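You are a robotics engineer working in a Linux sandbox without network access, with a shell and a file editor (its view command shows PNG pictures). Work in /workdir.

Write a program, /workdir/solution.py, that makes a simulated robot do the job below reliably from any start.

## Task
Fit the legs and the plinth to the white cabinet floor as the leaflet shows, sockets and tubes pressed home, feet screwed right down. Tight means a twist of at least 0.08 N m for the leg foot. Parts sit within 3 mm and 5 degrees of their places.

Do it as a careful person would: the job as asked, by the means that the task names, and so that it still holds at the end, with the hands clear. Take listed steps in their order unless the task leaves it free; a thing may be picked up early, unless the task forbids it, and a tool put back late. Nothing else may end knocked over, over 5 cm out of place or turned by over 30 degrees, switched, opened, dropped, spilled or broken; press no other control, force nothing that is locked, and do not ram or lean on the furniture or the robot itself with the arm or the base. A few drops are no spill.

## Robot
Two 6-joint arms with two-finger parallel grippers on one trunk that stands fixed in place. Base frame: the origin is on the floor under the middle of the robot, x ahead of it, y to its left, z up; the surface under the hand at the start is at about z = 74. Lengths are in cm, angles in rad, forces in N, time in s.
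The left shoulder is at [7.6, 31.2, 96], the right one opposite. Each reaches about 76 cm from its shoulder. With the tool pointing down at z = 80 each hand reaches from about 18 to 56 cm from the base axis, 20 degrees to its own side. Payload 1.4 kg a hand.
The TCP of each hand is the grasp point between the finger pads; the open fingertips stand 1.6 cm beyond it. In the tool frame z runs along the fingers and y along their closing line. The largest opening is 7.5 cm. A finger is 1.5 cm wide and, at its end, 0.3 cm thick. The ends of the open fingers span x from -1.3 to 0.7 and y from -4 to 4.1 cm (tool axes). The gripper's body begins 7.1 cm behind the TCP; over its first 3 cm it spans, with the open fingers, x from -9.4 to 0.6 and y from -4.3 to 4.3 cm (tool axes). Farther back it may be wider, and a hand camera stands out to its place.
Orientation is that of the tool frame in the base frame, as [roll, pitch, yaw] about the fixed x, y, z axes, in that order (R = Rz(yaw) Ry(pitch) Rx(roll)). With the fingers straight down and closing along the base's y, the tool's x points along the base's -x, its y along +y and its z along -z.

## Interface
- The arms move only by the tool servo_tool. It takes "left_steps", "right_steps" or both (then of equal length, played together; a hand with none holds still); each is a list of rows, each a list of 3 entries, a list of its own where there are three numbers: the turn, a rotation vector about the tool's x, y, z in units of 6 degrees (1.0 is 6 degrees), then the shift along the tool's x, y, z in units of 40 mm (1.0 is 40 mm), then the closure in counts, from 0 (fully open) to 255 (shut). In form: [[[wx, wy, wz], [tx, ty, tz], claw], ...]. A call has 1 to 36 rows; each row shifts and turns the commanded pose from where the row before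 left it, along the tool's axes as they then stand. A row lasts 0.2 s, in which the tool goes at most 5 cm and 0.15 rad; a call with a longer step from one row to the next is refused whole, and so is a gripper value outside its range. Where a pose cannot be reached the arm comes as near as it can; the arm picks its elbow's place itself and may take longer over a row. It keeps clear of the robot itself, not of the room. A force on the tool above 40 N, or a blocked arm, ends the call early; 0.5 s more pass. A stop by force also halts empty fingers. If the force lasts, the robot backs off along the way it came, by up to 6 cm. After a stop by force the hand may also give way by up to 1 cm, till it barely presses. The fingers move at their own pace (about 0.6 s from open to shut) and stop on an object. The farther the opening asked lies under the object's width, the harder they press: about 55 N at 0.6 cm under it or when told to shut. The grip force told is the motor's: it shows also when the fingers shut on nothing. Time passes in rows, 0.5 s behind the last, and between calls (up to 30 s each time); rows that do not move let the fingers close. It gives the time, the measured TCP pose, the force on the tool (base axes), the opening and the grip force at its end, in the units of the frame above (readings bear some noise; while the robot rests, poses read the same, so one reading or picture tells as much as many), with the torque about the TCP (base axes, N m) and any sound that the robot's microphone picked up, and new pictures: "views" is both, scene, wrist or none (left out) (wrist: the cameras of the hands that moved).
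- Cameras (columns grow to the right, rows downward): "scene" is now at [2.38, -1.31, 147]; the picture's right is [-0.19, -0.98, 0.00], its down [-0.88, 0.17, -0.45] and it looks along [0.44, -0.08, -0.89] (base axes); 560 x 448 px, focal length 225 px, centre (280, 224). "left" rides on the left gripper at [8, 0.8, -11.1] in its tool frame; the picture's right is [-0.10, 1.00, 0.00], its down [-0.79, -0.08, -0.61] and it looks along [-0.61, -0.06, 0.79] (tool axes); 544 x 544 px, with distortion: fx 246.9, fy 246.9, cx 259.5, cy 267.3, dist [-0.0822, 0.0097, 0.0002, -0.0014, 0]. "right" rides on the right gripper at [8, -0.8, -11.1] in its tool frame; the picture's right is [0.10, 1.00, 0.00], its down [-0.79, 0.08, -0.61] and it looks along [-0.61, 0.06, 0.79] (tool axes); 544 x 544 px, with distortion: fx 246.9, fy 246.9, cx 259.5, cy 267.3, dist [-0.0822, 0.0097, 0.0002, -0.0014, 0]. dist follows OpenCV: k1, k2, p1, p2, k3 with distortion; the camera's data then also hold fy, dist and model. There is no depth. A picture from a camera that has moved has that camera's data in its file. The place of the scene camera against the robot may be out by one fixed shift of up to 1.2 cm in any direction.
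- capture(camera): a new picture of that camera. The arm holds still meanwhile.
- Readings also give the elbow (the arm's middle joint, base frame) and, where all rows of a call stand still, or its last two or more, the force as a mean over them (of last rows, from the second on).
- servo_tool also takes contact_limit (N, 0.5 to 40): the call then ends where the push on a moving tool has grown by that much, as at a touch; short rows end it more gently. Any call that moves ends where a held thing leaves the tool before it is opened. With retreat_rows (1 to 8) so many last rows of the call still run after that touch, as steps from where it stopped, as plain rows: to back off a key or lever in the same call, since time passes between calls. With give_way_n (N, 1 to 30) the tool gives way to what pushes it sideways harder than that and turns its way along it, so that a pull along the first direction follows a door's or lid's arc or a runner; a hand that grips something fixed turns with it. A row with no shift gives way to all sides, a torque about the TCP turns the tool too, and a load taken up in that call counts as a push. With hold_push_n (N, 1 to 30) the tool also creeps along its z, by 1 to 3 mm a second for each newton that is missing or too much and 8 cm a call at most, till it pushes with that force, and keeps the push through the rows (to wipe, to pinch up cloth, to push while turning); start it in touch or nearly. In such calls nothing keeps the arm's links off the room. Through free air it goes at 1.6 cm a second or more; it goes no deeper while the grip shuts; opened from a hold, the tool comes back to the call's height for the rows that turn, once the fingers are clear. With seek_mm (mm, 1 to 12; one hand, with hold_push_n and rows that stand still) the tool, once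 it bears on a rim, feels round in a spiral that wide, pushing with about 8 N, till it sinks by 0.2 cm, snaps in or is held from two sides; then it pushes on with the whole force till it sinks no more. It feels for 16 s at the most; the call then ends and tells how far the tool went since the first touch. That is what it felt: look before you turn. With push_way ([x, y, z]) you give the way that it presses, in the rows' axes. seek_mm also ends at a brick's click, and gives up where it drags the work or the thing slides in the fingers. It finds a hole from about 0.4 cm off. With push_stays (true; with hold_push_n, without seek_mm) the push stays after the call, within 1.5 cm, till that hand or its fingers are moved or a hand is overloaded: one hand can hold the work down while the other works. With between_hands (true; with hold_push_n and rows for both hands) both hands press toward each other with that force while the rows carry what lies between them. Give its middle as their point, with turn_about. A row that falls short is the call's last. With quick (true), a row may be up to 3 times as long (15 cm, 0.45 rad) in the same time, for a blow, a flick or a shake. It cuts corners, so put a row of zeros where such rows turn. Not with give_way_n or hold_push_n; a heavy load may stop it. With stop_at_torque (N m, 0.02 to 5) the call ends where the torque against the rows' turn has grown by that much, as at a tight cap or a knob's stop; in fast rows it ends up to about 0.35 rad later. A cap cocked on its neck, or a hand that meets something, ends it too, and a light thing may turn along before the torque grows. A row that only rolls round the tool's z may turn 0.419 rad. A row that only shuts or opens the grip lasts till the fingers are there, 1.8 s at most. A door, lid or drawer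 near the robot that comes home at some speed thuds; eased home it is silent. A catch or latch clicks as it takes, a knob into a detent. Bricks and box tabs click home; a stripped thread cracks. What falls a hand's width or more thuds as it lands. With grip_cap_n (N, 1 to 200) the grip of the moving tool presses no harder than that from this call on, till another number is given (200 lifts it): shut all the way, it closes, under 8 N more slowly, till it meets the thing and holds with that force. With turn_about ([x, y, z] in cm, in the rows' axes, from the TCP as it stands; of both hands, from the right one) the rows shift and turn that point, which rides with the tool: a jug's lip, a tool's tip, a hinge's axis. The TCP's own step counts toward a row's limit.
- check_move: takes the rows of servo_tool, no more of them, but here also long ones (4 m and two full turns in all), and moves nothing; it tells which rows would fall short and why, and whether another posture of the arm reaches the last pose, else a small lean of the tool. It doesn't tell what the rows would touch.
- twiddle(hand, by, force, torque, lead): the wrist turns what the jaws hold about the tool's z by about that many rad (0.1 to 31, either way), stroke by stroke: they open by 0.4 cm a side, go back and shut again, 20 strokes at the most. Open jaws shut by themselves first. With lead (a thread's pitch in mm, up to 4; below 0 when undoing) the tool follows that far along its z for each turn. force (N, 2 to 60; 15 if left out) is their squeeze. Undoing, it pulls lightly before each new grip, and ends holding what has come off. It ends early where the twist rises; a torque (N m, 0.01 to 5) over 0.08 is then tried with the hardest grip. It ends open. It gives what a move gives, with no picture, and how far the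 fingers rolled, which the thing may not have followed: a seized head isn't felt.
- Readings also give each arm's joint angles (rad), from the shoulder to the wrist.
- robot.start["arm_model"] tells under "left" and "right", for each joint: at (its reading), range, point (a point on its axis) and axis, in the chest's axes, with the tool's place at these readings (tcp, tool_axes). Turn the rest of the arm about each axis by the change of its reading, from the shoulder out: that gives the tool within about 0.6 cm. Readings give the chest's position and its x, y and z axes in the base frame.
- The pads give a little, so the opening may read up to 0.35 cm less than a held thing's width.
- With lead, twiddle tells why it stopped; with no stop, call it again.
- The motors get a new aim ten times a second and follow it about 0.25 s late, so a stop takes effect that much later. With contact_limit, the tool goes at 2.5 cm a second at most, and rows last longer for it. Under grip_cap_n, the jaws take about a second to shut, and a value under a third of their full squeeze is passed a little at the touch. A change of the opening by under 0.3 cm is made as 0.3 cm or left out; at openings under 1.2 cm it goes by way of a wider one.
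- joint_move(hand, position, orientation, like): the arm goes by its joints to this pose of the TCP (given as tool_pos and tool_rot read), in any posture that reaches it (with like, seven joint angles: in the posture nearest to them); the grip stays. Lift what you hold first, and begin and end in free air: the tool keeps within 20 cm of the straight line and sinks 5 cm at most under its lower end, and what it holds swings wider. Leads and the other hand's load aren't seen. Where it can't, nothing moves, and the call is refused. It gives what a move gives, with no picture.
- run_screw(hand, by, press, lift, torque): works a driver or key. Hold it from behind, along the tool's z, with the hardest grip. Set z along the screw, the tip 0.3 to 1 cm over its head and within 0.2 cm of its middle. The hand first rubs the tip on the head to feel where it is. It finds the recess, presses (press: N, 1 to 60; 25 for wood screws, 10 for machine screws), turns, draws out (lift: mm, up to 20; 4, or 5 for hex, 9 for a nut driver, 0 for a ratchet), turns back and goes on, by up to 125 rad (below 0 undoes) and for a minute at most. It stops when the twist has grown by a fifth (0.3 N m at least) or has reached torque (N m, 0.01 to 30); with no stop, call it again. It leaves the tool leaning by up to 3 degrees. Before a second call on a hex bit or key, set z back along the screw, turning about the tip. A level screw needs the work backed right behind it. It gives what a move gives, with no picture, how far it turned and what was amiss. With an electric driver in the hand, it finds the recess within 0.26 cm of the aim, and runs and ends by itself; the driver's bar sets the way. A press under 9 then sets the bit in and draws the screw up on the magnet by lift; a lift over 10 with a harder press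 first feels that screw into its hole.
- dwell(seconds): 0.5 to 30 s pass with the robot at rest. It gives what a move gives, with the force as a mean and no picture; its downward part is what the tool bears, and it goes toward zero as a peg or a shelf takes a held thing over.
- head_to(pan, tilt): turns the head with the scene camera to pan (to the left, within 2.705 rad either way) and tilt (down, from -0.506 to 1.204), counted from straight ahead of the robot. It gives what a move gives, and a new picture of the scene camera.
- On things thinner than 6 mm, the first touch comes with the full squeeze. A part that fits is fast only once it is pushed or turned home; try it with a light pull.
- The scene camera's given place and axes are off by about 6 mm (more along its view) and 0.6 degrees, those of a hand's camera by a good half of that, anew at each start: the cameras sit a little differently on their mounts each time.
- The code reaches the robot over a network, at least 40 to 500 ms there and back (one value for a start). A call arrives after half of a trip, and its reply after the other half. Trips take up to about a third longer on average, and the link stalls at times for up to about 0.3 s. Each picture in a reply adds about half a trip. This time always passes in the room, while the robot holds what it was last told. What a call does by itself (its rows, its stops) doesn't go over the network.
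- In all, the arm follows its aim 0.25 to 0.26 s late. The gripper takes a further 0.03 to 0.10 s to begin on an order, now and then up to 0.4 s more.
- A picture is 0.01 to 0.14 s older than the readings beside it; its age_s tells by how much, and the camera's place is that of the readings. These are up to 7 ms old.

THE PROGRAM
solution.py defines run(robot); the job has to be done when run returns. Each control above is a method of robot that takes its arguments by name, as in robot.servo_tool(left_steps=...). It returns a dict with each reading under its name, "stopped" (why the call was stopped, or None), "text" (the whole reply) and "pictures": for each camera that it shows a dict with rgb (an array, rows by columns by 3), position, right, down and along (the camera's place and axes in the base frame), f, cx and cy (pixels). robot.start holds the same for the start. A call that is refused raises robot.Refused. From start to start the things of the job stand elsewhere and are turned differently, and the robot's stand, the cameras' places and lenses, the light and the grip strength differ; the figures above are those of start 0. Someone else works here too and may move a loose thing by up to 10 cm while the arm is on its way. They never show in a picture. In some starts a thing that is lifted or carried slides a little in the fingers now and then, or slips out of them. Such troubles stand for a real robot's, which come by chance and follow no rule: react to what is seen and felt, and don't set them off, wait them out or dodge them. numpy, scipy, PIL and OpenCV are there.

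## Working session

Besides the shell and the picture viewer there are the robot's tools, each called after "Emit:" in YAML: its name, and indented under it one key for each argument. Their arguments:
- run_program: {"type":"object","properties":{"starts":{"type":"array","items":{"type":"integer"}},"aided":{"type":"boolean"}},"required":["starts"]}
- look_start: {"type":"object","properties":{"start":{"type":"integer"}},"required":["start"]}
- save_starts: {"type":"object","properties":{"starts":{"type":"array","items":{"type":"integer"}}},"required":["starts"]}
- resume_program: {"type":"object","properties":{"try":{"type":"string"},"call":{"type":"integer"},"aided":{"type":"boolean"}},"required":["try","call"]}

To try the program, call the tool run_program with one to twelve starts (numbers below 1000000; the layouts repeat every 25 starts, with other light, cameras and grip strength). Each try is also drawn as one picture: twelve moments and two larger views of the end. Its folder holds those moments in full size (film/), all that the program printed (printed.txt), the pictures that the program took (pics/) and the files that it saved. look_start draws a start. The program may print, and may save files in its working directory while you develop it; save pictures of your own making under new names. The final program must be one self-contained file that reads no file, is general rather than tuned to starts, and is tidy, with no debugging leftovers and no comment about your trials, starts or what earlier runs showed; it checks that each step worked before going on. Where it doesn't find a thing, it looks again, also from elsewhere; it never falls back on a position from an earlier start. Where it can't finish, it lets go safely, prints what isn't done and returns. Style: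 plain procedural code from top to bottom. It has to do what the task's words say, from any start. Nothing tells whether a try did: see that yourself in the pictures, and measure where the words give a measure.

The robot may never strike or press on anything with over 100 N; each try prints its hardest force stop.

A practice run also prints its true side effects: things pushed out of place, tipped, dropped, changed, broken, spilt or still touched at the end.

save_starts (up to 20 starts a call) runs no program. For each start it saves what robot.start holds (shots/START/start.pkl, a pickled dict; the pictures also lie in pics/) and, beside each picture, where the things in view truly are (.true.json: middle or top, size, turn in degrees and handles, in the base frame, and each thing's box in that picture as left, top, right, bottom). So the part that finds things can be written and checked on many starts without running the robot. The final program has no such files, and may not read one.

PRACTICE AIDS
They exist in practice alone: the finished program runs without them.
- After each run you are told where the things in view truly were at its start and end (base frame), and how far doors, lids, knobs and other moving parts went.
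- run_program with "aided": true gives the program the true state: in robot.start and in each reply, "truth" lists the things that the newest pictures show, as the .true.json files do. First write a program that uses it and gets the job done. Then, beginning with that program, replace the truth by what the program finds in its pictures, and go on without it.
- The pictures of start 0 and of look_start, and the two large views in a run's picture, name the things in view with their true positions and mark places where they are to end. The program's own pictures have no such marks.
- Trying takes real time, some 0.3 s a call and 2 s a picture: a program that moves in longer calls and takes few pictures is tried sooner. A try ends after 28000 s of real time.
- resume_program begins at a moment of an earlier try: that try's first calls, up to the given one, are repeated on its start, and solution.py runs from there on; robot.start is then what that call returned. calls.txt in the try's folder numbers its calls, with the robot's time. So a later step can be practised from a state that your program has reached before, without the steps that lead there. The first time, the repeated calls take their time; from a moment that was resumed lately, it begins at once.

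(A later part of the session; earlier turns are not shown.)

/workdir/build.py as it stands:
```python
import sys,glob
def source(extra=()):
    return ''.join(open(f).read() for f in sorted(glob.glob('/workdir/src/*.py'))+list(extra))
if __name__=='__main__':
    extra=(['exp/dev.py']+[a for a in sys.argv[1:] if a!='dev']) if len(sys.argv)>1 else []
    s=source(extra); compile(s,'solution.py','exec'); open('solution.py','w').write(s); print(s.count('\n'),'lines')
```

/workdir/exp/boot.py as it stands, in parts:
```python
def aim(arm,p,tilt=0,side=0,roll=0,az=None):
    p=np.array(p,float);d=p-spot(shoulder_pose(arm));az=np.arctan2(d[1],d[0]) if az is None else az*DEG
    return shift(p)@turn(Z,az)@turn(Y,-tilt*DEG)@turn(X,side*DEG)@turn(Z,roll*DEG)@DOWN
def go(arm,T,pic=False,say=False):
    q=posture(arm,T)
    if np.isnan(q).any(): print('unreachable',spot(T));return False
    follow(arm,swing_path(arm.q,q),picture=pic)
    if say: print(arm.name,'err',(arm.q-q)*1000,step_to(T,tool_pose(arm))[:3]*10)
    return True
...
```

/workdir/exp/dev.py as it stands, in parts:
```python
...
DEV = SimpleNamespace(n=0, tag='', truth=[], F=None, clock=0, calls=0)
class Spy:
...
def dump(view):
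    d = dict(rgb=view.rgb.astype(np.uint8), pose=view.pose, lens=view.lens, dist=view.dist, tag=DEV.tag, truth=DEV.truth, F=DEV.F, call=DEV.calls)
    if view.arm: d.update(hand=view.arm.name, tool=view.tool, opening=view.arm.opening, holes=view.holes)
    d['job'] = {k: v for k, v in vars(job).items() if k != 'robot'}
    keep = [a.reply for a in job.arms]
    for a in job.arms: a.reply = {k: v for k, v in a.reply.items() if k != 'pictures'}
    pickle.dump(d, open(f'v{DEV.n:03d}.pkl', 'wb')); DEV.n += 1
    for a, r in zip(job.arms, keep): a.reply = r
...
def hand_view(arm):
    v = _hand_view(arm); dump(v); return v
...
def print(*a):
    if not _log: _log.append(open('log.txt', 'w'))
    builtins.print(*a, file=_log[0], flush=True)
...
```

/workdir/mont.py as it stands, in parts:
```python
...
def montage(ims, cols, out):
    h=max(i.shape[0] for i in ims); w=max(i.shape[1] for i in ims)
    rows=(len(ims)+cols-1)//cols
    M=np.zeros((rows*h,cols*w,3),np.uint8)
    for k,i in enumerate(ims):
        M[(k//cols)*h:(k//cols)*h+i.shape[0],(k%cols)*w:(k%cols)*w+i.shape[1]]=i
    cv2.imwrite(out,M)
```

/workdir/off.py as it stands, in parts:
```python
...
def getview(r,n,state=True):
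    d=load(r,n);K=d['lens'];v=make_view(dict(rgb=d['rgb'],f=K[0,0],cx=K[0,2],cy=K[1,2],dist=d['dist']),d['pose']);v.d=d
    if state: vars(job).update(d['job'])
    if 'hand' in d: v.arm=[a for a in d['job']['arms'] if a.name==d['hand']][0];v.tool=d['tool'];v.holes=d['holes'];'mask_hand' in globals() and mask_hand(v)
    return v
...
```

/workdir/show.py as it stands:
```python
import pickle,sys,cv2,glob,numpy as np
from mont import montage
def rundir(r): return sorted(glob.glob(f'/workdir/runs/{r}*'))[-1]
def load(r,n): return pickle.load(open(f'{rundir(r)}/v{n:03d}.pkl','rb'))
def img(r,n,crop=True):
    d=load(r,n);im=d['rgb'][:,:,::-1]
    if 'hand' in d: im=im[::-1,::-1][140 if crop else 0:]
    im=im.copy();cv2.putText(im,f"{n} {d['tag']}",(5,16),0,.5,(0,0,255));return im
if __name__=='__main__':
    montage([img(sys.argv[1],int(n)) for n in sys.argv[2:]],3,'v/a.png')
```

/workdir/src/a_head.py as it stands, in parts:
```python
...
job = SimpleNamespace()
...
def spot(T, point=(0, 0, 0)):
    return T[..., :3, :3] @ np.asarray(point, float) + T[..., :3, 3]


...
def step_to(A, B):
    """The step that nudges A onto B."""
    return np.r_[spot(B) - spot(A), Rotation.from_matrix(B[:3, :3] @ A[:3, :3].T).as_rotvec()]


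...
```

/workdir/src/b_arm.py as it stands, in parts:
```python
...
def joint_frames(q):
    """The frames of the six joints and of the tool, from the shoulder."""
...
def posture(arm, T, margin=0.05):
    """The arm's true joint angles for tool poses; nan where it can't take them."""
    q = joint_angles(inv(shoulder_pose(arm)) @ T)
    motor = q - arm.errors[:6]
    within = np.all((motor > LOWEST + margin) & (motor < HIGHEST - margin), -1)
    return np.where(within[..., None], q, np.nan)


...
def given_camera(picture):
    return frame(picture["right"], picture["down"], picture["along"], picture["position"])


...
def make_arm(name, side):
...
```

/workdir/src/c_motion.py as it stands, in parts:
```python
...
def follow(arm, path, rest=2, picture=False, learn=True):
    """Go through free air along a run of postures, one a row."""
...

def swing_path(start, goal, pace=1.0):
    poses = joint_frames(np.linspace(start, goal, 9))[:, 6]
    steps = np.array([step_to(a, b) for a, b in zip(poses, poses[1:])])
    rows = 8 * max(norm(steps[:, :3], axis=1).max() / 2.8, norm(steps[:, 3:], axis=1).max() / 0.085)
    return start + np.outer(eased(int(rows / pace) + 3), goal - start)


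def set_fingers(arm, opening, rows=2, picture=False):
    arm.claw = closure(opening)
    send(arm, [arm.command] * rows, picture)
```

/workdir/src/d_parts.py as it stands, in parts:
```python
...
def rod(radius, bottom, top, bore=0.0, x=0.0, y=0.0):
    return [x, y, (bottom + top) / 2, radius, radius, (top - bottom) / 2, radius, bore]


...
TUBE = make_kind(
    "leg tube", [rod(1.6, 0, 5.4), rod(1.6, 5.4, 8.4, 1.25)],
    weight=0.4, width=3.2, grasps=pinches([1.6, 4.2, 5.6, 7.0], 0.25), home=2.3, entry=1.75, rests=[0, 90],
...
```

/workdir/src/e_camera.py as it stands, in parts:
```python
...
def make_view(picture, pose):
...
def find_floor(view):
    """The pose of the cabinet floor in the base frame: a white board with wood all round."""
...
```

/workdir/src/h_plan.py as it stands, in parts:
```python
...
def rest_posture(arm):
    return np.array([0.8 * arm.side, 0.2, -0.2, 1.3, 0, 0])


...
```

View /workdir/v/a.png

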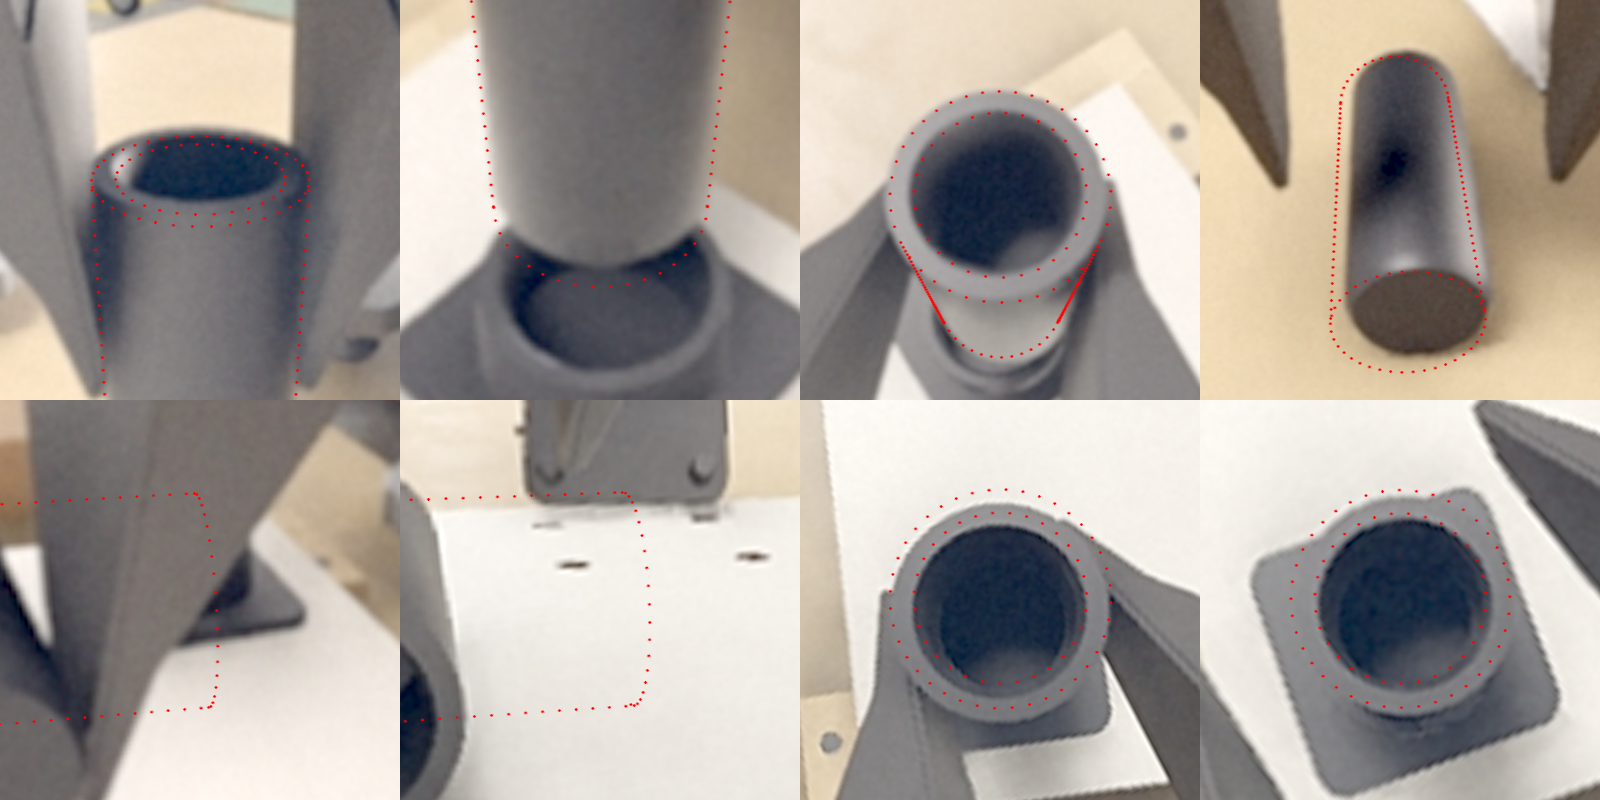

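```bash
cd /workdir && python3 - <<'E'
s=open('src/c_motion.py').read()
a=s.index('def swing_path');b=s.index('def set_fingers')
s=s[:a]+'''def swing_path(start, goal):
    poses = joint_frames(np.linspace(start, goal, 9))[:, 6]
    steps = np.array([step_to(a, b) for a, b in zip(poses, poses[1:])])
    rows = int(8 * max(norm(steps[:, :3], axis=1).max() / 4.0, norm(steps[:, 3:], axis=1).max() / 0.125)) + 3
    speeds = np.minimum(np.minimum(np.arange(1, rows + 1), np.arange(rows, 0, -1) - 0.3), 3)
    return start + np.outer(np.cumsum(speeds) / speeds.sum(), goal - start)


'''+s[b:]
open('src/c_motion.py','w').write(s)
s=open('src/d_parts.py').read()
s=s.replace('[rod(1.6, 0, 5.4), rod(1.6, 5.4, 8.4, 1.25)]','[rod(1.38, 0, 0.25), rod(1.6, 0.25, 5.4), rod(1.6, 5.4, 8.4, 1.22)]')
open('src/d_parts.py','w').write(s)
E
cat > exp/e12.py <<'E'
def run(robot):
    job.robot=Spy(robot);job.arms=[make_arm('left',1),make_arm('right',-1)];job.things=[]
    p=robot.start['pictures']['scene'];v=make_view(p,given_camera(p));F=find_floor(v);v.pose=inv(F)@v.pose;dump(v)
    for a in job.arms: a.shoulder=inv(F)@a.root
    for a in job.arms[::-1]:
        s=a.side;sh=spot(a.shoulder)
        views=[([-2,4*s,22],10,0,0),([-4,0,16],20,15*s,60*s),([-4,0,16],20,-15*s,-60*s),([-4,s*6,14],40,0,0),
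          ([sh[0]+44,s*25,22],5,0,0),([sh[0]+24,s*25,22],0,0,0),([sh[0]+30,s*48,22],0,0,0)]
        for p,t,sd,r in views:
            while np.isnan(posture(a,aim(a,p,t,sd,r))).any() and t<50: t+=3
            go(a,aim(a,p,t,sd,r),True,True);v=hand_view(a);print('   t',t,'holes',v.holes,DEV.clock)
        follow(a,swing_path(a.q,rest_posture(a)),rest=0)
    p=job.robot.capture(camera='scene')['pictures']['scene'];dump(make_view(p,inv(F)@given_camera(p)))
E
python3 build.py exp/boot.py exp/e12.py
```

```text
1012 lines
```

Emit:
run_program:
  starts: [4,6,8,9,13,16,19,20]
  aided: true

```text
start 4: the program ran to its end; ended at 52 s after 17 calls; force stops 0; side effects: none; picture: runs/015_start4/film.png
truly, at the start (base frame, cm): plinth clip middle [58.4, -33.7, 75.7], turned -179.0 degrees; plinth clip middle [53.5, -40.9, 75.7], turned -110.0 degrees; plinth board middle [44.0, -50.6, 78.9], turned -180.0 degrees; leg socket middle [26.6, 5.3, 75.6], turned -78.0 degrees; leg tube middle [60.2, 15.3, 75.6], turned 3.0 degrees; leg foot middle [63.5, -25.7, 75.7], turned 74.0 degrees; leg socket middle [34.0, 19.3, 75.6], turned 22.0 degrees; leg tube middle [53.1, 21.6, 78.2], turned -94.0 degrees; leg foot middle [46.3, -36.4, 75.7], turned -96.0 degrees; leg socket middle [50.2, 13.3, 75.6], turned 157.0 degrees; leg tube middle [53.9, 27.2, 78.2], turned -81.0 degrees; leg foot middle [24.2, -41.9, 75.7], turned 171.0 degrees; leg socket middle [44.7, 22.3, 75.6], turned -95.0 degrees; leg tube middle [39.3, 29.5, 78.2], turned -53.0 degrees; cabinet floor middle [44.5, -9.0, 74.9], turned -90.0 degrees
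truly, at the end (base frame, cm): plinth clip middle [58.4, -33.7, 75.7], turned -179.0 degrees; plinth clip middle [53.5, -40.9, 75.7], turned -110.0 degrees; plinth board middle [44.0, -50.6, 78.9], turned -180.0 degrees; leg socket middle [26.6, 5.3, 75.6], turned -78.0 degrees; leg tube middle [60.2, 15.3, 75.6], turned 3.0 degrees; leg foot middle [63.5, -25.7, 75.7], turned 74.0 degrees; leg socket middle [34.0, 19.3, 75.6], turned 22.0 degrees; leg tube middle [53.1, 21.6, 78.2], turned -94.0 degrees; leg foot middle [46.3, -36.4, 75.7], turned -96.0 degrees; leg socket middle [50.2, 13.3, 75.6], turned 157.0 degrees; leg tube middle [53.9, 27.2, 78.2], turned -81.0 degrees; leg foot middle [24.2, -41.9, 75.7], turned 171.0 degrees; leg socket middle [44.7, 22.3, 75.6], turned -95.0 degrees; leg tube middle [39.3, 29.5, 78.2], turned -53.0 degrees; leg foot middle [44.0, -57.2, 75.7], turned 93.0 degrees

start 6: the program ran to its end; ended at 61 s after 17 calls; force stops 0; side effects: none; picture: runs/015_start6/film.png
truly, at the start (base frame, cm): plinth clip middle [50.2, -40.6, 75.7], turned 76.0 degrees; plinth clip middle [24.1, -41.0, 75.7], turned 151.0 degrees; plinth board middle [44.0, -55.6, 78.9], turned -180.0 degrees; leg socket middle [30.4, 11.6, 75.6], turned -171.0 degrees; leg tube middle [51.1, 6.3, 75.6], turned -23.0 degrees; leg foot middle [52.0, -48.6, 75.7], turned -127.0 degrees; leg socket middle [29.6, 20.4, 75.6], turned 27.0 degrees; leg tube middle [72.3, 5.2, 75.6], turned 165.0 degrees; leg foot middle [43.1, -65.6, 75.7], turned 130.0 degrees; leg socket middle [40.0, 8.8, 75.6], turned -107.0 degrees; leg tube middle [64.2, 19.4, 75.6], turned -59.0 degrees; leg foot middle [37.5, -51.0, 76.0], turned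 3.0 degrees; leg socket middle [39.3, 21.4, 75.6], turned -8.0 degrees; leg tube middle [49.1, 20.2, 75.6], turned 171.0 degrees; leg foot middle [26.2, -32.1, 75.7], turned -58.0 degrees; cabinet floor middle [44.5, -14.0, 74.9], turned -90.0 degrees
truly, at the end (base frame, cm): plinth clip middle [50.2, -40.6, 75.7], turned 76.0 degrees; plinth clip middle [24.1, -41.0, 75.7], turned 151.0 degrees; plinth board middle [44.0, -55.6, 78.9], turned -180.0 degrees; leg socket middle [30.4, 11.6, 75.6], turned -171.0 degrees; leg tube middle [51.1, 6.3, 75.6], turned -23.0 degrees; leg foot middle [52.0, -48.6, 75.7], turned -127.0 degrees; leg socket middle [29.6, 20.4, 75.6], turned 27.0 degrees; leg tube middle [72.3, 5.2, 75.6], turned 165.0 degrees; leg foot middle [43.1, -65.6, 75.7], turned 130.0 degrees; leg socket middle [40.0, 8.8, 75.6], turned -107.0 degrees; leg tube middle [64.2, 19.4, 75.6], turned -59.0 degrees; leg foot middle [37.5, -51.0, 76.0], turned 3.0 degrees; leg socket middle [39.3, 21.4, 75.6], turned -8.0 degrees; leg tube middle [49.1, 20.2, 75.6], turned 171.0 degrees; leg foot middle [26.2, -32.1, 75.7], turned -58.0 degrees

start 8: the program ran to its end; ended at 54 s after 17 calls; force stops 0; side effects: none; picture: runs/015_start8/film.png
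truly, at the start (base frame, cm): plinth clip middle [63.1, -35.3, 75.7], turned 90.0 degrees; plinth clip middle [62.9, -26.3, 75.7], turned 127.0 degrees; plinth board middle [44.0, -45.6, 78.9], turned -180.0 degrees; leg socket middle [29.8, 17.3, 75.6], turned 36.0 degrees; leg tube middle [66.0, 16.1, 75.6], turned -74.0 degrees; leg foot middle [47.0, -39.8, 75.7], turned 53.0 degrees; leg socket middle [31.1, 31.5, 75.6], turned -39.0 degrees; leg tube middle [56.4, 22.4, 75.6], turned 90.0 degrees; leg foot middle [26.0, -24.4, 75.7], turned -161.0 degrees; leg socket middle [40.8, 15.6, 75.6], turned 10.0 degrees; leg tube middle [43.0, 24.6, 75.6], turned 27.0 degrees; leg foot middle [32.9, -41.7, 75.7], turned -25.0 degrees; leg socket middle [44.6, 40.6, 75.6], turned 50.0 degrees; leg tube middle [55.0, 31.7, 75.6], turned -173.0 degrees; leg foot middle [59.9, -52.2, 75.7], turned 155.0 degrees; cabinet floor middle [44.5, -4.0, 74.9], turned -90.0 degrees
truly, at the end (base frame, cm): plinth clip middle [63.1, -35.3, 75.7], turned 90.0 degrees; plinth clip middle [62.9, -26.3, 75.7], turned 127.0 degrees; plinth board middle [44.0, -45.6, 78.9], turned -180.0 degrees; leg socket middle [29.8, 17.3, 75.6], turned 36.0 degrees; leg tube middle [66.0, 16.1, 75.6], turned -74.0 degrees; leg foot middle [47.0, -39.8, 75.7], turned 53.0 degrees; leg socket middle [31.1, 31.5, 75.6], turned -39.0 degrees; leg tube middle [56.4, 22.4, 75.6], turned 90.0 degrees; leg foot middle [26.0, -24.4, 75.7], turned -161.0 degrees; leg socket middle [40.8, 15.6, 75.6], turned 10.0 degrees; leg tube middle [43.0, 24.6, 75.6], turned 27.0 degrees; leg foot middle [32.9, -41.7, 75.7], turned -25.0 degrees; leg socket middle [44.6, 40.6, 75.6], turned 50.0 degrees; leg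 tube middle [55.0, 31.7, 75.6], turned -173.0 degrees; leg foot middle [59.9, -52.2, 75.7], turned 155.0 degrees

start 9: the program ran to its end; ended at 54 s after 17 calls; force stops 0; side effects: none; picture: runs/015_start9/film.png
truly, at the start (base frame, cm): plinth clip middle [65.4, -40.3, 75.7], turned 51.0 degrees; plinth clip middle [44.6, -41.8, 75.7], turned 25.0 degrees; plinth board middle [39.0, -55.6, 78.9], turned -180.0 degrees; leg socket middle [28.3, 13.4, 75.6], turned -162.0 degrees; leg tube middle [51.8, 9.6, 78.2], turned -71.0 degrees; leg foot middle [34.5, -32.7, 75.7], turned 150.0 degrees; leg socket middle [28.0, 26.4, 75.6], turned 20.0 degrees; leg tube middle [47.8, 15.1, 78.2], turned -90.0 degrees; leg foot middle [35.4, -46.4, 76.5], turned -90.0 degrees; leg socket middle [37.7, 9.9, 75.6], turned 56.0 degrees; leg tube middle [48.1, 24.1, 75.6], turned -116.0 degrees; leg foot middle [22.1, -30.9, 75.7], turned 22.0 degrees; leg socket middle [38.8, 26.2, 75.6], turned -65.0 degrees; leg tube middle [34.5, 36.4, 75.6], turned -42.0 degrees; leg foot middle [27.6, -46.4, 76.5], turned -90.0 degrees; cabinet floor middle [39.5, -14.0, 74.9], turned -90.0 degrees
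truly, at the end (base frame, cm): plinth clip middle [65.4, -40.3, 75.7], turned 51.0 degrees; plinth clip middle [44.6, -41.8, 75.7], turned 25.0 degrees; plinth board middle [39.0, -55.6, 78.9], turned -180.0 degrees; leg socket middle [28.3, 13.4, 75.6], turned -162.0 degrees; leg tube middle [51.8, 9.6, 78.2], turned -71.0 degrees; leg foot middle [34.5, -32.7, 75.7], turned 150.0 degrees; leg socket middle [28.0, 26.4, 75.6], turned 20.0 degrees; leg tube middle [47.8, 15.1, 78.2], turned -90.0 degrees; leg foot middle [35.4, -46.4, 76.5], turned -90.0 degrees; leg socket middle [37.7, 9.9, 75.6], turned 56.0 degrees; leg tube middle [48.1, 24.1, 75.6], turned -116.0 degrees; leg foot middle [22.1, -30.9, 75.7], turned 22.0 degrees; leg socket middle [38.8, 26.2, 75.6], turned -65.0 degrees; leg tube middle [34.5, 36.4, 75.6], turned -42.0 degrees; leg foot middle [27.6, -46.4, 76.5], turned -90.0 degrees

start 13: the program ran to its end; ended at 56 s after 17 calls; force stops 0; side effects: none; picture: runs/015_start13/film.png
truly, at the start (base frame, cm): plinth clip middle [48.2, -39.0, 75.7], turned 35.0 degrees; plinth clip middle [55.7, -47.3, 75.7], turned -112.0 degrees; plinth board middle [39.0, -55.6, 78.9], turned -180.0 degrees; leg socket middle [23.8, 8.8, 75.6], turned -20.0 degrees; leg tube middle [48.2, 9.6, 75.6], turned 174.0 degrees; leg foot middle [21.7, -28.6, 75.7], turned 171.0 degrees; leg socket middle [29.7, 33.1, 75.6], turned -32.0 degrees; leg tube middle [49.9, 14.9, 78.2], turned -95.0 degrees; leg foot middle [41.3, -46.2, 75.7], turned 19.0 degrees; leg socket middle [37.4, 11.4, 75.6], turned -160.0 degrees; leg tube middle [44.9, 21.5, 75.6], turned 18.0 degrees; leg foot middle [21.3, -35.4, 75.7], turned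 -160.0 degrees; leg socket middle [28.8, 20.9, 75.6], turned 151.0 degrees; leg tube middle [52.6, 34.3, 75.6], turned 60.0 degrees; leg foot middle [25.3, -62.3, 75.7], turned 9.0 degrees; cabinet floor middle [39.5, -14.0, 74.9], turned -90.0 degrees
truly, at the end (base frame, cm): plinth clip middle [48.2, -39.0, 75.7], turned 35.0 degrees; plinth clip middle [55.7, -47.3, 75.7], turned -112.0 degrees; plinth board middle [39.0, -55.6, 78.9], turned -180.0 degrees; leg socket middle [23.8, 8.8, 75.6], turned -20.0 degrees; leg tube middle [48.2, 9.6, 75.6], turned 174.0 degrees; leg foot middle [21.7, -28.6, 75.7], turned 171.0 degrees; leg socket middle [29.7, 33.1, 75.6], turned -32.0 degrees; leg tube middle [49.9, 14.9, 78.2], turned -95.0 degrees; leg foot middle [41.3, -46.2, 75.7], turned 19.0 degrees; leg socket middle [37.4, 11.4, 75.6], turned -160.0 degrees; leg tube middle [44.9, 21.5, 75.6], turned 18.0 degrees; leg foot middle [21.3, -35.4, 75.7], turned -160.0 degrees; leg socket middle [28.8, 20.9, 75.6], turned 151.0 degrees; leg tube middle [52.6, 34.3, 75.6], turned 60.0 degrees; leg foot middle [25.3, -62.3, 75.7], turned 9.0 degrees

start 16: the program ran to its end; ended at 55 s after 17 calls; force stops 0; side effects: none; picture: runs/015_start16/film.png
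truly, at the start (base frame, cm): plinth clip middle [57.7, -36.9, 75.7], turned 148.0 degrees; plinth clip middle [77.2, -39.4, 75.7], turned -82.0 degrees; plinth board middle [54.0, -55.6, 78.9], turned -180.0 degrees; leg socket middle [42.4, 10.3, 75.6], turned 149.0 degrees; leg tube middle [69.7, 7.6, 75.6], turned -18.0 degrees; leg foot middle [50.4, -38.6, 76.5], turned -90.0 degrees; leg socket middle [40.5, 22.5, 75.6], turned -159.0 degrees; leg tube middle [72.3, 21.2, 75.6], turned 78.0 degrees; leg foot middle [36.0, -12.4, 75.7], turned -106.0 degrees; leg socket middle [57.6, 6.9, 75.6], turned -120.0 degrees; leg tube middle [54.7, 19.5, 75.6], turned -167.0 degrees; leg foot middle [36.5, -35.5, 75.7], turned -171.0 degrees; leg socket middle [49.4, 27.5, 75.6], turned 176.0 degrees; leg tube middle [55.8, 32.4, 75.6], turned 113.0 degrees; leg foot middle [56.0, -48.1, 75.7], turned 108.0 degrees
truly, at the end (base frame, cm): plinth clip middle [57.7, -36.9, 75.7], turned 148.0 degrees; plinth clip middle [77.2, -39.4, 75.7], turned -82.0 degrees; plinth board middle [54.0, -55.6, 78.9], turned -180.0 degrees; leg socket middle [42.4, 10.3, 75.6], turned 149.0 degrees; leg tube middle [69.7, 7.6, 75.6], turned -18.0 degrees; leg foot middle [50.4, -38.6, 76.5], turned -90.0 degrees; leg socket middle [40.5, 22.5, 75.6], turned -159.0 degrees; leg tube middle [72.3, 21.2, 75.6], turned 78.0 degrees; leg foot middle [36.0, -12.4, 75.7], turned -106.0 degrees; leg socket middle [57.6, 6.9, 75.6], turned -120.0 degrees; leg tube middle [54.7, 19.5, 75.6], turned -167.0 degrees; leg foot middle [36.5, -35.5, 75.7], turned -171.0 degrees; leg socket middle [49.4, 27.5, 75.6], turned 176.0 degrees; leg tube middle [55.8, 32.4, 75.6], turned 113.0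 degrees; leg foot middle [56.0, -48.1, 75.7], turned 108.0 degrees

start 19: the program ran to its end; ended at 56 s after 17 calls; force stops 0; side effects: none; picture: runs/015_start19/film.png
truly, at the start (base frame, cm): plinth clip middle [65.6, -37.7, 75.7], turned 1.0 degrees; plinth clip middle [79.5, -37.9, 75.7], turned 46.0 degrees; plinth board middle [54.0, -55.6, 78.9], turned -180.0 degrees; leg socket middle [40.3, 10.9, 75.6], turned -122.0 degrees; leg tube middle [69.9, 6.6, 75.6], turned 141.0 degrees; leg foot middle [51.3, -32.8, 75.7], turned -2.0 degrees; leg socket middle [42.3, 30.2, 75.6], turned -156.0 degrees; leg tube middle [62.0, 16.6, 78.2], turned -90.0 degrees; leg foot middle [34.0, -12.1, 75.7], turned -115.0 degrees; leg socket middle [53.5, 9.1, 75.6], turned 66.0 degrees; leg tube middle [61.1, 28.9, 75.6], turned -79.0 degrees; leg foot middle [34.3, -32.6, 75.7], turned 134.0 degrees; leg socket middle [53.4, 21.4, 75.6], turned 69.0 degrees; leg tube middle [80.5, 28.1, 75.6], turned 48.0 degrees; leg foot middle [35.2, -44.8, 75.7], turned 90.0 degrees
truly, at the end (base frame, cm): plinth clip middle [65.6, -37.7, 75.7], turned 1.0 degrees; plinth clip middle [79.5, -37.9, 75.7], turned 46.0 degrees; plinth board middle [54.0, -55.6, 78.9], turned -180.0 degrees; leg socket middle [40.3, 10.9, 75.6], turned -122.0 degrees; leg tube middle [69.9, 6.6, 75.6], turned 141.0 degrees; leg foot middle [51.3, -32.8, 75.7], turned -2.0 degrees; leg socket middle [42.3, 30.2, 75.6], turned -156.0 degrees; leg tube middle [62.0, 16.6, 78.2], turned -90.0 degrees; leg foot middle [34.0, -12.1, 75.7], turned -115.0 degrees; leg socket middle [53.5, 9.1, 75.6], turned 66.0 degrees; leg tube middle [61.1, 28.9, 75.6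], turned -79.0 degrees; leg foot middle [34.3, -32.6, 75.7], turned 134.0 degrees; leg socket middle [53.4, 21.4, 75.6], turned 69.0 degrees; leg tube middle [80.5, 28.1, 75.6], turned 48.0 degrees; leg foot middle [35.2, -44.8, 75.7], turned 90.0 degrees

start 20: the program ran to its end; ended at 61 s after 17 calls; force stops 0; side effects: none; picture: runs/015_start20/film.png
truly, at the start (base frame, cm): plinth clip middle [30.2, -39.3, 75.7], turned -160.0 degrees; plinth clip middle [68.4, -26.4, 75.7], turned -1.0 degrees; plinth board middle [49.0, -50.6, 78.9], turned -180.0 degrees; leg socket middle [36.2, 20.0, 75.6], turned -90.0 degrees; leg tube middle [59.4, 12.0, 75.6], turned -33.0 degrees; leg foot middle [56.9, -33.3, 75.7], turned -72.0 degrees; leg socket middle [34.4, 30.8, 75.6], turned 87.0 degrees; leg tube middle [68.4, 13.0, 75.6], turned 59.0 degrees; leg foot middle [35.9, -28.6, 75.8], turned 113.0 degrees; leg socket middle [47.0, 14.9, 75.6], turned -82.0 degrees; leg tube middle [73.1, 24.1, 75.6], turned 140.0 degrees; leg foot middle [66.8, -41.8, 75.7], turned -145.0 degrees; leg socket middle [56.2, 24.4, 75.6], turned -54.0 degrees; leg tube middle [60.7, 33.4, 75.6], turned 173.0 degrees; leg foot middle [41.3, -61.7, 75.7], turned -23.0 degrees
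truly, at the end (base frame, cm): plinth clip middle [30.2, -39.3, 75.7], turned -160.0 degrees; plinth clip middle [68.4, -26.4, 75.7], turned -1.0 degrees; plinth board middle [49.0, -50.6, 78.9], turned -180.0 degrees; leg socket middle [36.2, 20.0, 75.6], turned -90.0 degrees; leg tube middle [59.4, 12.0, 75.6], turned -33.0 degrees; leg foot middle [56.9, -33.3, 75.7], turned -72.0 degrees; leg socket middle [34.4, 30.8, 75.6], turned 87.0 degrees; leg tube middle [68.4, 13.0, 75.6], turned 59.0 degrees; leg foot middle [35.9, -28.6, 75.8], turned 113.0 degrees; leg socket middle [47.0, 14.9, 75.6], turned -82.0 degrees; leg tube middle [73.1, 24.1, 75.6], turned 140.0 degrees; leg foot middle [66.8, -41.8, 75.7], turned -145.0 degrees; leg socket middle [56.2, 24.4, 75.6], turned -54.0 degrees; leg tube middle [60.7, 33.4, 75.6], turned 173.0 degrees; leg foot middle [41.3, -61.7, 75.7], turned -23.0 degrees
```

```bash
cd /workdir; ls -d --full-time runs/*/v000.pkl runs/*/v015.pkl | tail -16 | cut -c40-; cat runs/015*/log.txt
```

```text
2-31 12:17:40.516976745 +0000 runs/015_start13/v000.pkl
2-31 12:18:19.009158407 +0000 runs/015_start13/v015.pkl
2-31 12:17:53.001175405 +0000 runs/015_start16/v000.pkl
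2-31 12:18:31.637218879 +0000 runs/015_start16/v015.pkl
2-31 12:17:40.329221101 +0000 runs/015_start19/v000.pkl
2-31 12:18:18.634102729 +0000 runs/015_start19/v015.pkl
2-31 12:17:54.405203819 +0000 runs/015_start20/v000.pkl
2-31 12:18:36.767437719 +0000 runs/015_start20/v015.pkl
2-31 12:17:40.326182379 +0000 runs/015_start4/v000.pkl
2-31 12:18:16.683517234 +0000 runs/015_start4/v015.pkl
2-31 12:17:40.315239690 +0000 runs/015_start6/v000.pkl
2-31 12:18:21.035089886 +0000 runs/015_start6/v015.pkl
2-31 12:17:53.922068003 +0000 runs/015_start8/v000.pkl
2-31 12:18:31.544870653 +0000 runs/015_start8/v015.pkl
2-31 12:17:52.110434618 +0000 runs/015_start9/v000.pkl
2-31 12:18:31.663241856 +0000 runs/015_start9/v015.pkl
right err [ 5.6   2.57  1.22 -1.25  3.25  4.47] [-0.92  2.48 -1.14]
   t 10 holes 13 3.6
right err [-3.99  6.91  3.82 -0.83 -3.42  0.5 ] [-0.38 -2.34 -3.14]
   t 20 holes 13 7.1
right err [-0.7   1.82 -1.96 -7.27  4.66 -3.87] [1.9  1.53 0.56]
   t 20 holes 8 12.4
right err [-1.68 -0.19  6.51 -9.13  2.73 -2.14] [-0.16 -0.22 -1.06]
   t 40 holes 12 16.4
right err [ -4.05   6.17  -8.59  11.76  -5.34 -10.98] [-1.83 -2.81 -0.4 ]
   t 8 holes 4 19.7
right err [ 1.89 -1.74  4.82  6.78 -2.19 -0.01] [-2.66  1.14 -0.3 ]
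   t 0 holes 12 22.6
right err [-3.02  1.51 -2.17 -0.22 -4.57 -2.52] [-1.3  -1.79 -0.13]
   t 6 holes 0 25.7
left err [  0.89  10.94 -13.58 -35.94   8.1    0.92] [ 8.22 -7.4   0.54]
   t 22 holes 13 30.9
left err [ 1.79  9.47 11.1  -0.66  1.26 -2.46] [-0.6   3.28 -8.11]
   t 20 holes 16 34.2
left err [-1.88 -6.21  4.06  3.5  -5.42  3.57] [-2.3   0.16  1.65]
   t 20 holes 11 39.5
left err [-2.47  3.13  2.16 -6.46  2.18  0.19] [-0.38 -0.79 -1.39]
   t 40 holes 13 43.2
left err [   4.04  -13.31   25.42 -165.89   -9.27   12.22] [ 33.43 -14.54   1.28]
   t 8 holes 0 46.5
left err [  1.17  -5.81  -4.64   7.01  -0.82 -13.02] [-0.66  0.06  2.84]
   t 0 holes 0 49.8
left err [-0.15 -0.11  3.25  6.51  4.55 25.6 ] [-2.6   1.52 -0.34]
   t 0 holes 3 52.9
right err [  5.58  13.98 -52.18  28.02  -2.12   4.64] [0.51 2.79 6.14]
   t 13 holes 14 4.0
right err [ -3.74   4.3    8.07 -10.34   0.39   4.08] [ 0.7  -1.54 -3.83]
   t 20 holes 12 7.4
right err [-1.79  1.57  5.33  2.79  0.45 -7.84] [-1.51 -1.51 -2.5 ]
   t 20 holes 7 12.6
right err [-0.4   0.95  6.59 -9.36  0.23  1.75] [-0.19 -0.12 -1.59]
   t 40 holes 11 16.5
right err [-5.22  0.09  0.33 15.09 -8.38  0.88] [-4.42 -2.96 -0.33]
   t 14 holes 11 19.3
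right err [-0.03 -3.9   0.36  6.72 -0.33  3.85] [-1.58  0.66  1.2 ]
   t 0 holes 6 22.1
right err [ -2.48   6.26 -10.28   1.74  -5.11  -3.69] [-0.41 -2.62 -0.11]
   t 12 holes 0 25.1
left err [ -3.28   4.8   -2.65 -14.97   0.64   3.87] [ 1.53 -3.57  0.12]
   t 43 holes 10 30.7
left err [  2.18   8.69 -27.21  15.33   2.45  -5.09] [1.95 0.36 3.06]
   t 35 holes 13 34.3
left err [-1.97  7.77 11.71 -1.87 -1.4   3.35] [-2.57  0.62 -8.77]
   t 35 holes 10 39.5
left err [ 2.84  4.53  7.46 -8.69 -7.57 -2.05] [-0.18  0.63 -4.22]
   t 40 holes 13 43.2
left err [  3.    18.29 -37.31  27.36   0.17   1.5 ] [-0.17  1.72  0.59]
   t 11 holes 13 46.2
left err [-0.49 -0.14  0.24  5.86 -1.18 -1.41] [-1.4   0.61  0.25]
   t 0 holes 4 49.0
left err [ 1.21  0.11 -3.21 -0.61  1.68  0.73] [0.87 0.79 0.61]
   t 0 holes 4 52.1
right err [  6.21  14.41 -34.91  34.27   9.39   5.52] [-4.15  3.82  1.61]
   t 13 holes 14 4.0
right err [-2.8  10.68  6.82 -5.93 -4.3   2.65] [-0.33 -2.3  -6.64]
   t 20 holes 12 7.3
right err [-1.3   0.24 -3.04 -0.98  7.54 -4.52] [0.99 0.91 0.99]
   t 20 holes 8 12.5
right err [ 1.92  2.44  1.83 -4.08 -5.91 -0.54] [ 0.09 -0.1  -1.23]
   t 40 holes 11 16.0
right err [-6.   -1.31  4.87  6.49 -0.79  2.56] [-2.97 -2.22 -0.64]
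   t 11 holes 11 19.0
right err [  6.76 -13.01  17.53   0.71   0.15   5.57] [-3.78  3.54 -0.39]
   t 0 holes 7 21.7
right err [ -4.38  -5.14  13.81 -15.4   -1.78  -2.02] [-0.85 -2.48 -1.21]
   t 9 holes 0 24.7
left err [ -7.3   15.26 -27.53   2.24  -6.37  -3.76] [-0.8  -6.8   1.05]
   t 43 holes 9 32.4
left err [  2.81  17.38 -29.01  18.3    5.69  -4.56] [ 2.24  1.44 -1.7 ]
   t 32 holes 12 36.0
left err [-1.84  4.68 -0.06 -1.   -3.12  4.46] [-1.02 -1.16 -2.59]
   t 32 holes 9 41.2
left err [-0.82 11.41 -0.57 -2.25 -0.57  0.29] [-0.53 -0.17 -5.89]
   t 40 holes 12 44.7
left err [ 3.15 -4.27 -3.05  6.04  0.68 -0.79] [-0.31  1.81  2.62]
   t 11 holes 14 47.6
left err [  4.69 -14.58  22.     2.22  -0.79  -4.96] [-4.01  4.71 -0.47]
   t 0 holes 5 50.4
left err [ 8.14  3.65  2.38 -1.74 -1.03  6.33] [-0.5   2.41 -1.56]
   t 0 holes 4 53.3
right err [  3.32  12.88 -14.22   7.23   8.37   3.16] [-0.58  3.06 -2.23]
   t 10 holes 14 4.1
right err [-3.62  8.92  7.54 -3.94 -1.54 -0.14] [-0.68 -2.61 -5.92]
   t 20 holes 13 8.1
right err [ 1.45  3.23  1.85 11.8   1.31 -1.28] [-3.51 -0.86 -2.66]
   t 20 holes 9 13.7
right err [-1.55 -0.34  3.5  -5.5  -4.25  1.19] [ 0.48 -1.23 -0.38]
   t 40 holes 13 18.0
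right err [ -3.3    6.17 -10.86  22.46 -15.66  -1.43] [-3.85 -3.77  0.23]
   t 8 holes 11 21.6
right err [ 4.98 -8.91  6.97  7.41 -5.01  1.  ] [-3.49  1.04  0.89]
   t 0 holes 10 24.7
right err [ -4.24  -6.59  16.91 -14.28  -6.    12.79] [-1.54 -1.5  -1.65]
   t 6 holes 0 28.2
left err [ -1.68  36.83 -28.15 -16.37  -3.77   6.84] [ 5.61 -5.83 -9.49]
   t 28 holes 12 33.9
left err [ 1.11  7.09  8.01 -0.17  5.11 -5.25] [-0.38  2.35 -6.15]
   t 20 holes 14 37.8
left err [-1.42  6.43 -8.69 13.1  -4.42  4.23] [-2.1   0.   -1.44]
   t 20 holes 10 43.4
left err [-1.33  2.51  2.84 -7.07  0.06 -1.99] [-0.14 -0.84 -1.39]
   t 40 holes 12 47.4
left err [ 1.5   5.63 -4.95 24.17  3.06 -1.49] [-4.39  2.58 -0.89]
   t 8 holes 14 51.0
left err [-0.56 -5.23  0.83  9.84 -3.5   0.73] [-2.57  0.75  1.51]
   t 0 holes 7 54.2
left err [ 3.73 -3.62 13.53 -2.4   3.44 -1.93] [-3.23  0.58 -1.93]
   t 0 holes 0 57.8
right err [ 2.25  1.12  4.15 -4.97  0.09  2.2 ] [-0.14  1.07 -1.5 ]
   t 10 holes 14 4.0
right err [-1.2   5.08  8.29 -2.78 -1.05  4.75] [-1.49 -1.61 -4.17]
   t 20 holes 13 7.3
right err [ 0.51 -0.24 -3.63  7.06  3.89 -5.12] [-0.68  0.49  0.82]
   t 20 holes 8 12.4
right err [ 2.18  0.56  3.72 -2.96  1.9  -0.68] [-1.08  0.69 -1.09]
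   t 40 holes 11 15.9
right err [  1.02  12.36 -16.18  21.26  -1.84 -11.11] [-1.91 -0.19 -0.7 ]
   t 5 holes 9 19.0
right err [ 2.34 -0.88 -0.77  9.72 -4.31 -0.6 ] [-2.14  0.17  0.77]
   t 0 holes 9 21.7
right err [-5.83  2.11 -0.65  0.74 -0.17 -1.3 ] [-1.67 -1.62 -0.61]
   t 0 holes 0 24.6
left err [-2.71  7.12 -0.04 -3.63 -0.21 -0.2 ] [-0.33 -1.61 -3.36]
   t 22 holes 12 29.1
left err [ 0.81 13.01 -3.27  6.91  2.54 -6.21] [-0.31  1.56 -5.79]
   t 20 holes 14 32.5
left err [ 0.32  1.87 -5.1   1.33 -3.91  3.42] [ 0.32 -1.    0.64]
   t 20 holes 10 37.6
left err [ -2.41  -0.96  10.03 -10.25   1.01   0.7 ] [-1.33 -0.01 -1.84]
   t 40 holes 11 41.1
left err [ 5.23 -1.09  7.29 10.71  4.55  3.47] [-2.81  4.33 -1.32]
   t 11 holes 11 44.0
left err [ 0.59 -2.08  5.13  2.75 -0.49 -0.11] [-1.68  1.08 -0.42]
   t 0 holes 3 46.7
left err [ 2.41  9.42 -8.47 -3.38  2.46 -6.98] [ 2.56  1.68 -1.08]
   t 0 holes 0 49.6
right err [ 1.02  0.75  3.68 -6.64  1.38  2.42] [ 0.51  0.92 -1.21]
   t 10 holes 14 3.9
right err [-4.16  6.4   5.58 -4.64 -2.09  0.37] [-0.2  -2.2  -3.63]
   t 20 holes 12 7.8
right err [ 4.    1.71  1.93  4.88 -1.18 -3.5 ] [-2.11  0.43 -1.48]
   t 20 holes 7 13.6
right err [ 0.49  2.17  2.95 -7.47 -1.99  1.92] [ 0.4   0.04 -0.82]
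   t 40 holes 12 17.8
right err [-2.66  2.06 -1.38 17.84 -2.94  1.14] [-4.33 -0.7  -0.31]
   t 8 holes 6 21.4
right err [ 3.84 -4.14  3.93  5.29 -0.96  0.6 ] [-1.84  1.6   0.36]
   t 0 holes 13 24.6
right err [-4.86  8.36 -9.13 -0.11 -1.86 -1.55] [-0.67 -2.95 -1.37]
   t 6 holes 0 28.0
left err [ -2.44  14.82 -15.47  -3.1   -1.85   5.47] [ 1.07 -3.19 -2.78]
   t 28 holes 11 34.0
left err [ 0.69 12.46  6.07 -4.64  5.12 -6.71] [ 0.58  1.25 -8.33]
   t 23 holes 14 37.8
left err [ 0.11 -9.92 15.5   0.02  0.34  3.41] [-1.12  1.64  0.67]
   t 20 holes 11 43.3
left err [ 0.07  4.9   5.2  -8.71 -0.    1.02] [ 0.04  0.15 -3.24]
   t 40 holes 13 47.3
left err [  3.69  25.07 -49.14  38.96   7.66  -1.09] [-0.25  3.36  0.35]
   t 14 holes 12 50.8
left err [-2.21 -1.13  2.49  8.71 -0.69 11.1 ] [-2.34  1.4   0.19]
   t 0 holes 7 54.0
left err [ 0.61 10.02 -3.13  3.84  4.12 -7.59] [-0.2   0.52 -2.04]
   t 0 holes 4 57.4
right err [ 2.47  2.46 -0.03  2.98  6.97  1.54] [-1.79  1.67 -1.06]
   t 10 holes 13 4.2
right err [-3.77  5.29  8.52 -9.63 -3.84 -1.85] [ 0.85 -2.27 -4.11]
   t 20 holes 13 7.7
right err [ 1.71  3.17  5.02  6.4   5.96 -5.03] [-3.41 -0.54 -3.12]
   t 20 holes 10 12.9
right err [ 2.53  2.15  2.48 -5.79 -0.35 -0.02] [-0.27  0.9  -0.94]
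   t 40 holes 11 16.7
right err [ -2.38   2.62  -0.83  16.02  -1.44 -11.79] [-3.68 -1.77 -0.4 ]
   t 5 holes 12 19.9
right err [-0.07 -2.67 -4.82 10.16 -0.45  4.27] [-1.21  0.07  1.93]
   t 0 holes 7 22.7
right err [-4.26  4.24 -4.13 -0.44 -3.85 -0.65] [-0.56 -2.32 -0.54]
   t 0 holes 0 25.9
left err [-2.35  8.99 -6.75  6.24  1.89  4.56] [-0.64 -0.27 -2.53]
   t 16 holes 13 30.7
left err [ 1.79  3.14 11.84 -5.13 -0.68 -3.93] [-0.99  2.01 -4.79]
   t 20 holes 14 34.1
left err [-2.    3.03  1.22  3.23 -0.01  0.87] [-1.57  0.2  -2.  ]
   t 20 holes 10 39.3
left err [-0.81  5.1  -2.74 -3.52  0.73 -2.07] [ 0.76 -1.03 -0.82]
   t 40 holes 12 42.8
left err [ 3.59 -0.01  1.66 11.87  6.04  2.16] [-2.61  3.27 -0.24]
   t 8 holes 12 45.9
left err [-0.78 -6.13  3.41  6.3   0.6  -0.1 ] [-2.27  0.79  0.94]
   t 0 holes 8 48.7
left err [  2.42  -0.38   5.66 -10.97   1.52 -13.95] [ 0.92  0.89 -1.55]
   t 0 holes 0 51.6
right err [-0.76 -1.62  6.68 -6.3   7.21  3.55] [-0.53  0.97 -1.16]
   t 10 holes 14 3.4
right err [ 1.77  1.53  7.33 -5.44 -7.32  4.93] [-0.57 -0.95 -2.27]
   t 20 holes 13 6.6
right err [-0.31  4.91 -4.08 10.63  1.37 -4.83] [-1.19 -0.57 -0.97]
   t 20 holes 8 11.8
right err [ 2.59  2.47  2.12 -6.33 -1.2   3.11] [ 0.17  0.86 -0.7 ]
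   t 40 holes 12 15.7
right err [-6.45  0.19  1.   14.77 -6.42 -2.79] [-4.53 -3.3  -0.34]
   t 11 holes 4 18.9
right err [ 0.62 -4.52  6.49  2.67 -0.55  5.48] [-2.1   1.07 -0.13]
   t 0 holes 13 21.6
right err [-3.07  5.   -4.43  1.74 -3.81  1.72] [-1.09 -1.62 -1.06]
   t 9 holes 0 24.7
left err [ -6.04  43.39 -74.27  36.62  -2.17  -1.28] [-1.91 -3.2  -2.92]
   t 19 holes 13 30.1
left err [ 2.71 11.25  6.22 -6.11  3.64 -4.29] [ 1.44  1.57 -7.24]
   t 20 holes 16 33.6
left err [0.33 5.07 2.72 3.28 0.6  0.12] [-0.68  1.59 -3.63]
   t 20 holes 11 38.8
left err [ 0.13 -1.21  8.55 -9.89 -1.73  0.24] [-0.47  0.29 -1.25]
   t 40 holes 13 42.4
left err [  5.28  11.4  -20.77  19.18   0.91   1.44] [-0.16  3.06 -0.27]
   t 14 holes 10 45.4
left err [-0.77 -0.72 -5.96 14.33 -1.    1.74] [-1.77  0.9   2.08]
   t 0 holes 8 48.2
left err [ 2.59  0.34  4.53 -2.87  2.07  2.76] [-0.61  1.19 -1.16]
   t 0 holes 0 51.2
```

```bash
cd /workdir; cat > t.py <<'E'
from off import *
for n in (11,12,13):
    v=getview('015_start4',n);a=v.arm;print(a.command.round(3),a.motor.round(3),a.reply['left_force'],a.reply['clock'],a.reply['text'][-60:].replace('\n','|'))
montage([img('015_start4',n) for n in (5,6,7,12,13,14)],3,'v/a.png')
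E
python3 t.py
```

```text
[-0.74  0.39  0.27  0.17 -0.02 -0.01] [-0.75  0.42  0.26  0.19 -0.04  0.  ] [7.1, -6.8, 0.1] 41.1 , 1.0, 0.0], [0.0, 0.0, 1.0]]|head pan, tilt: [-0.22, 1.068]
[-0.29  0.79 -0.76  1.38 -0.02  0.02] [-0.29  0.76 -0.73  1.38 -0.03  0.01] [-13.7, 3.8, -4.4] 44.0 , 1.0, 0.0], [0.0, 0.0, 1.0]]|head pan, tilt: [-0.22, 1.068]
[-0.54  0.13  0.17  1.24 -0.05 -0.01] [-0.53  0.16  0.17  1.26 -0.04  0.  ] [9.0, -3.5, 3.2] 46.7 , 1.0, 0.0], [0.0, 0.0, 1.0]]|head pan, tilt: [-0.22, 1.068]
```

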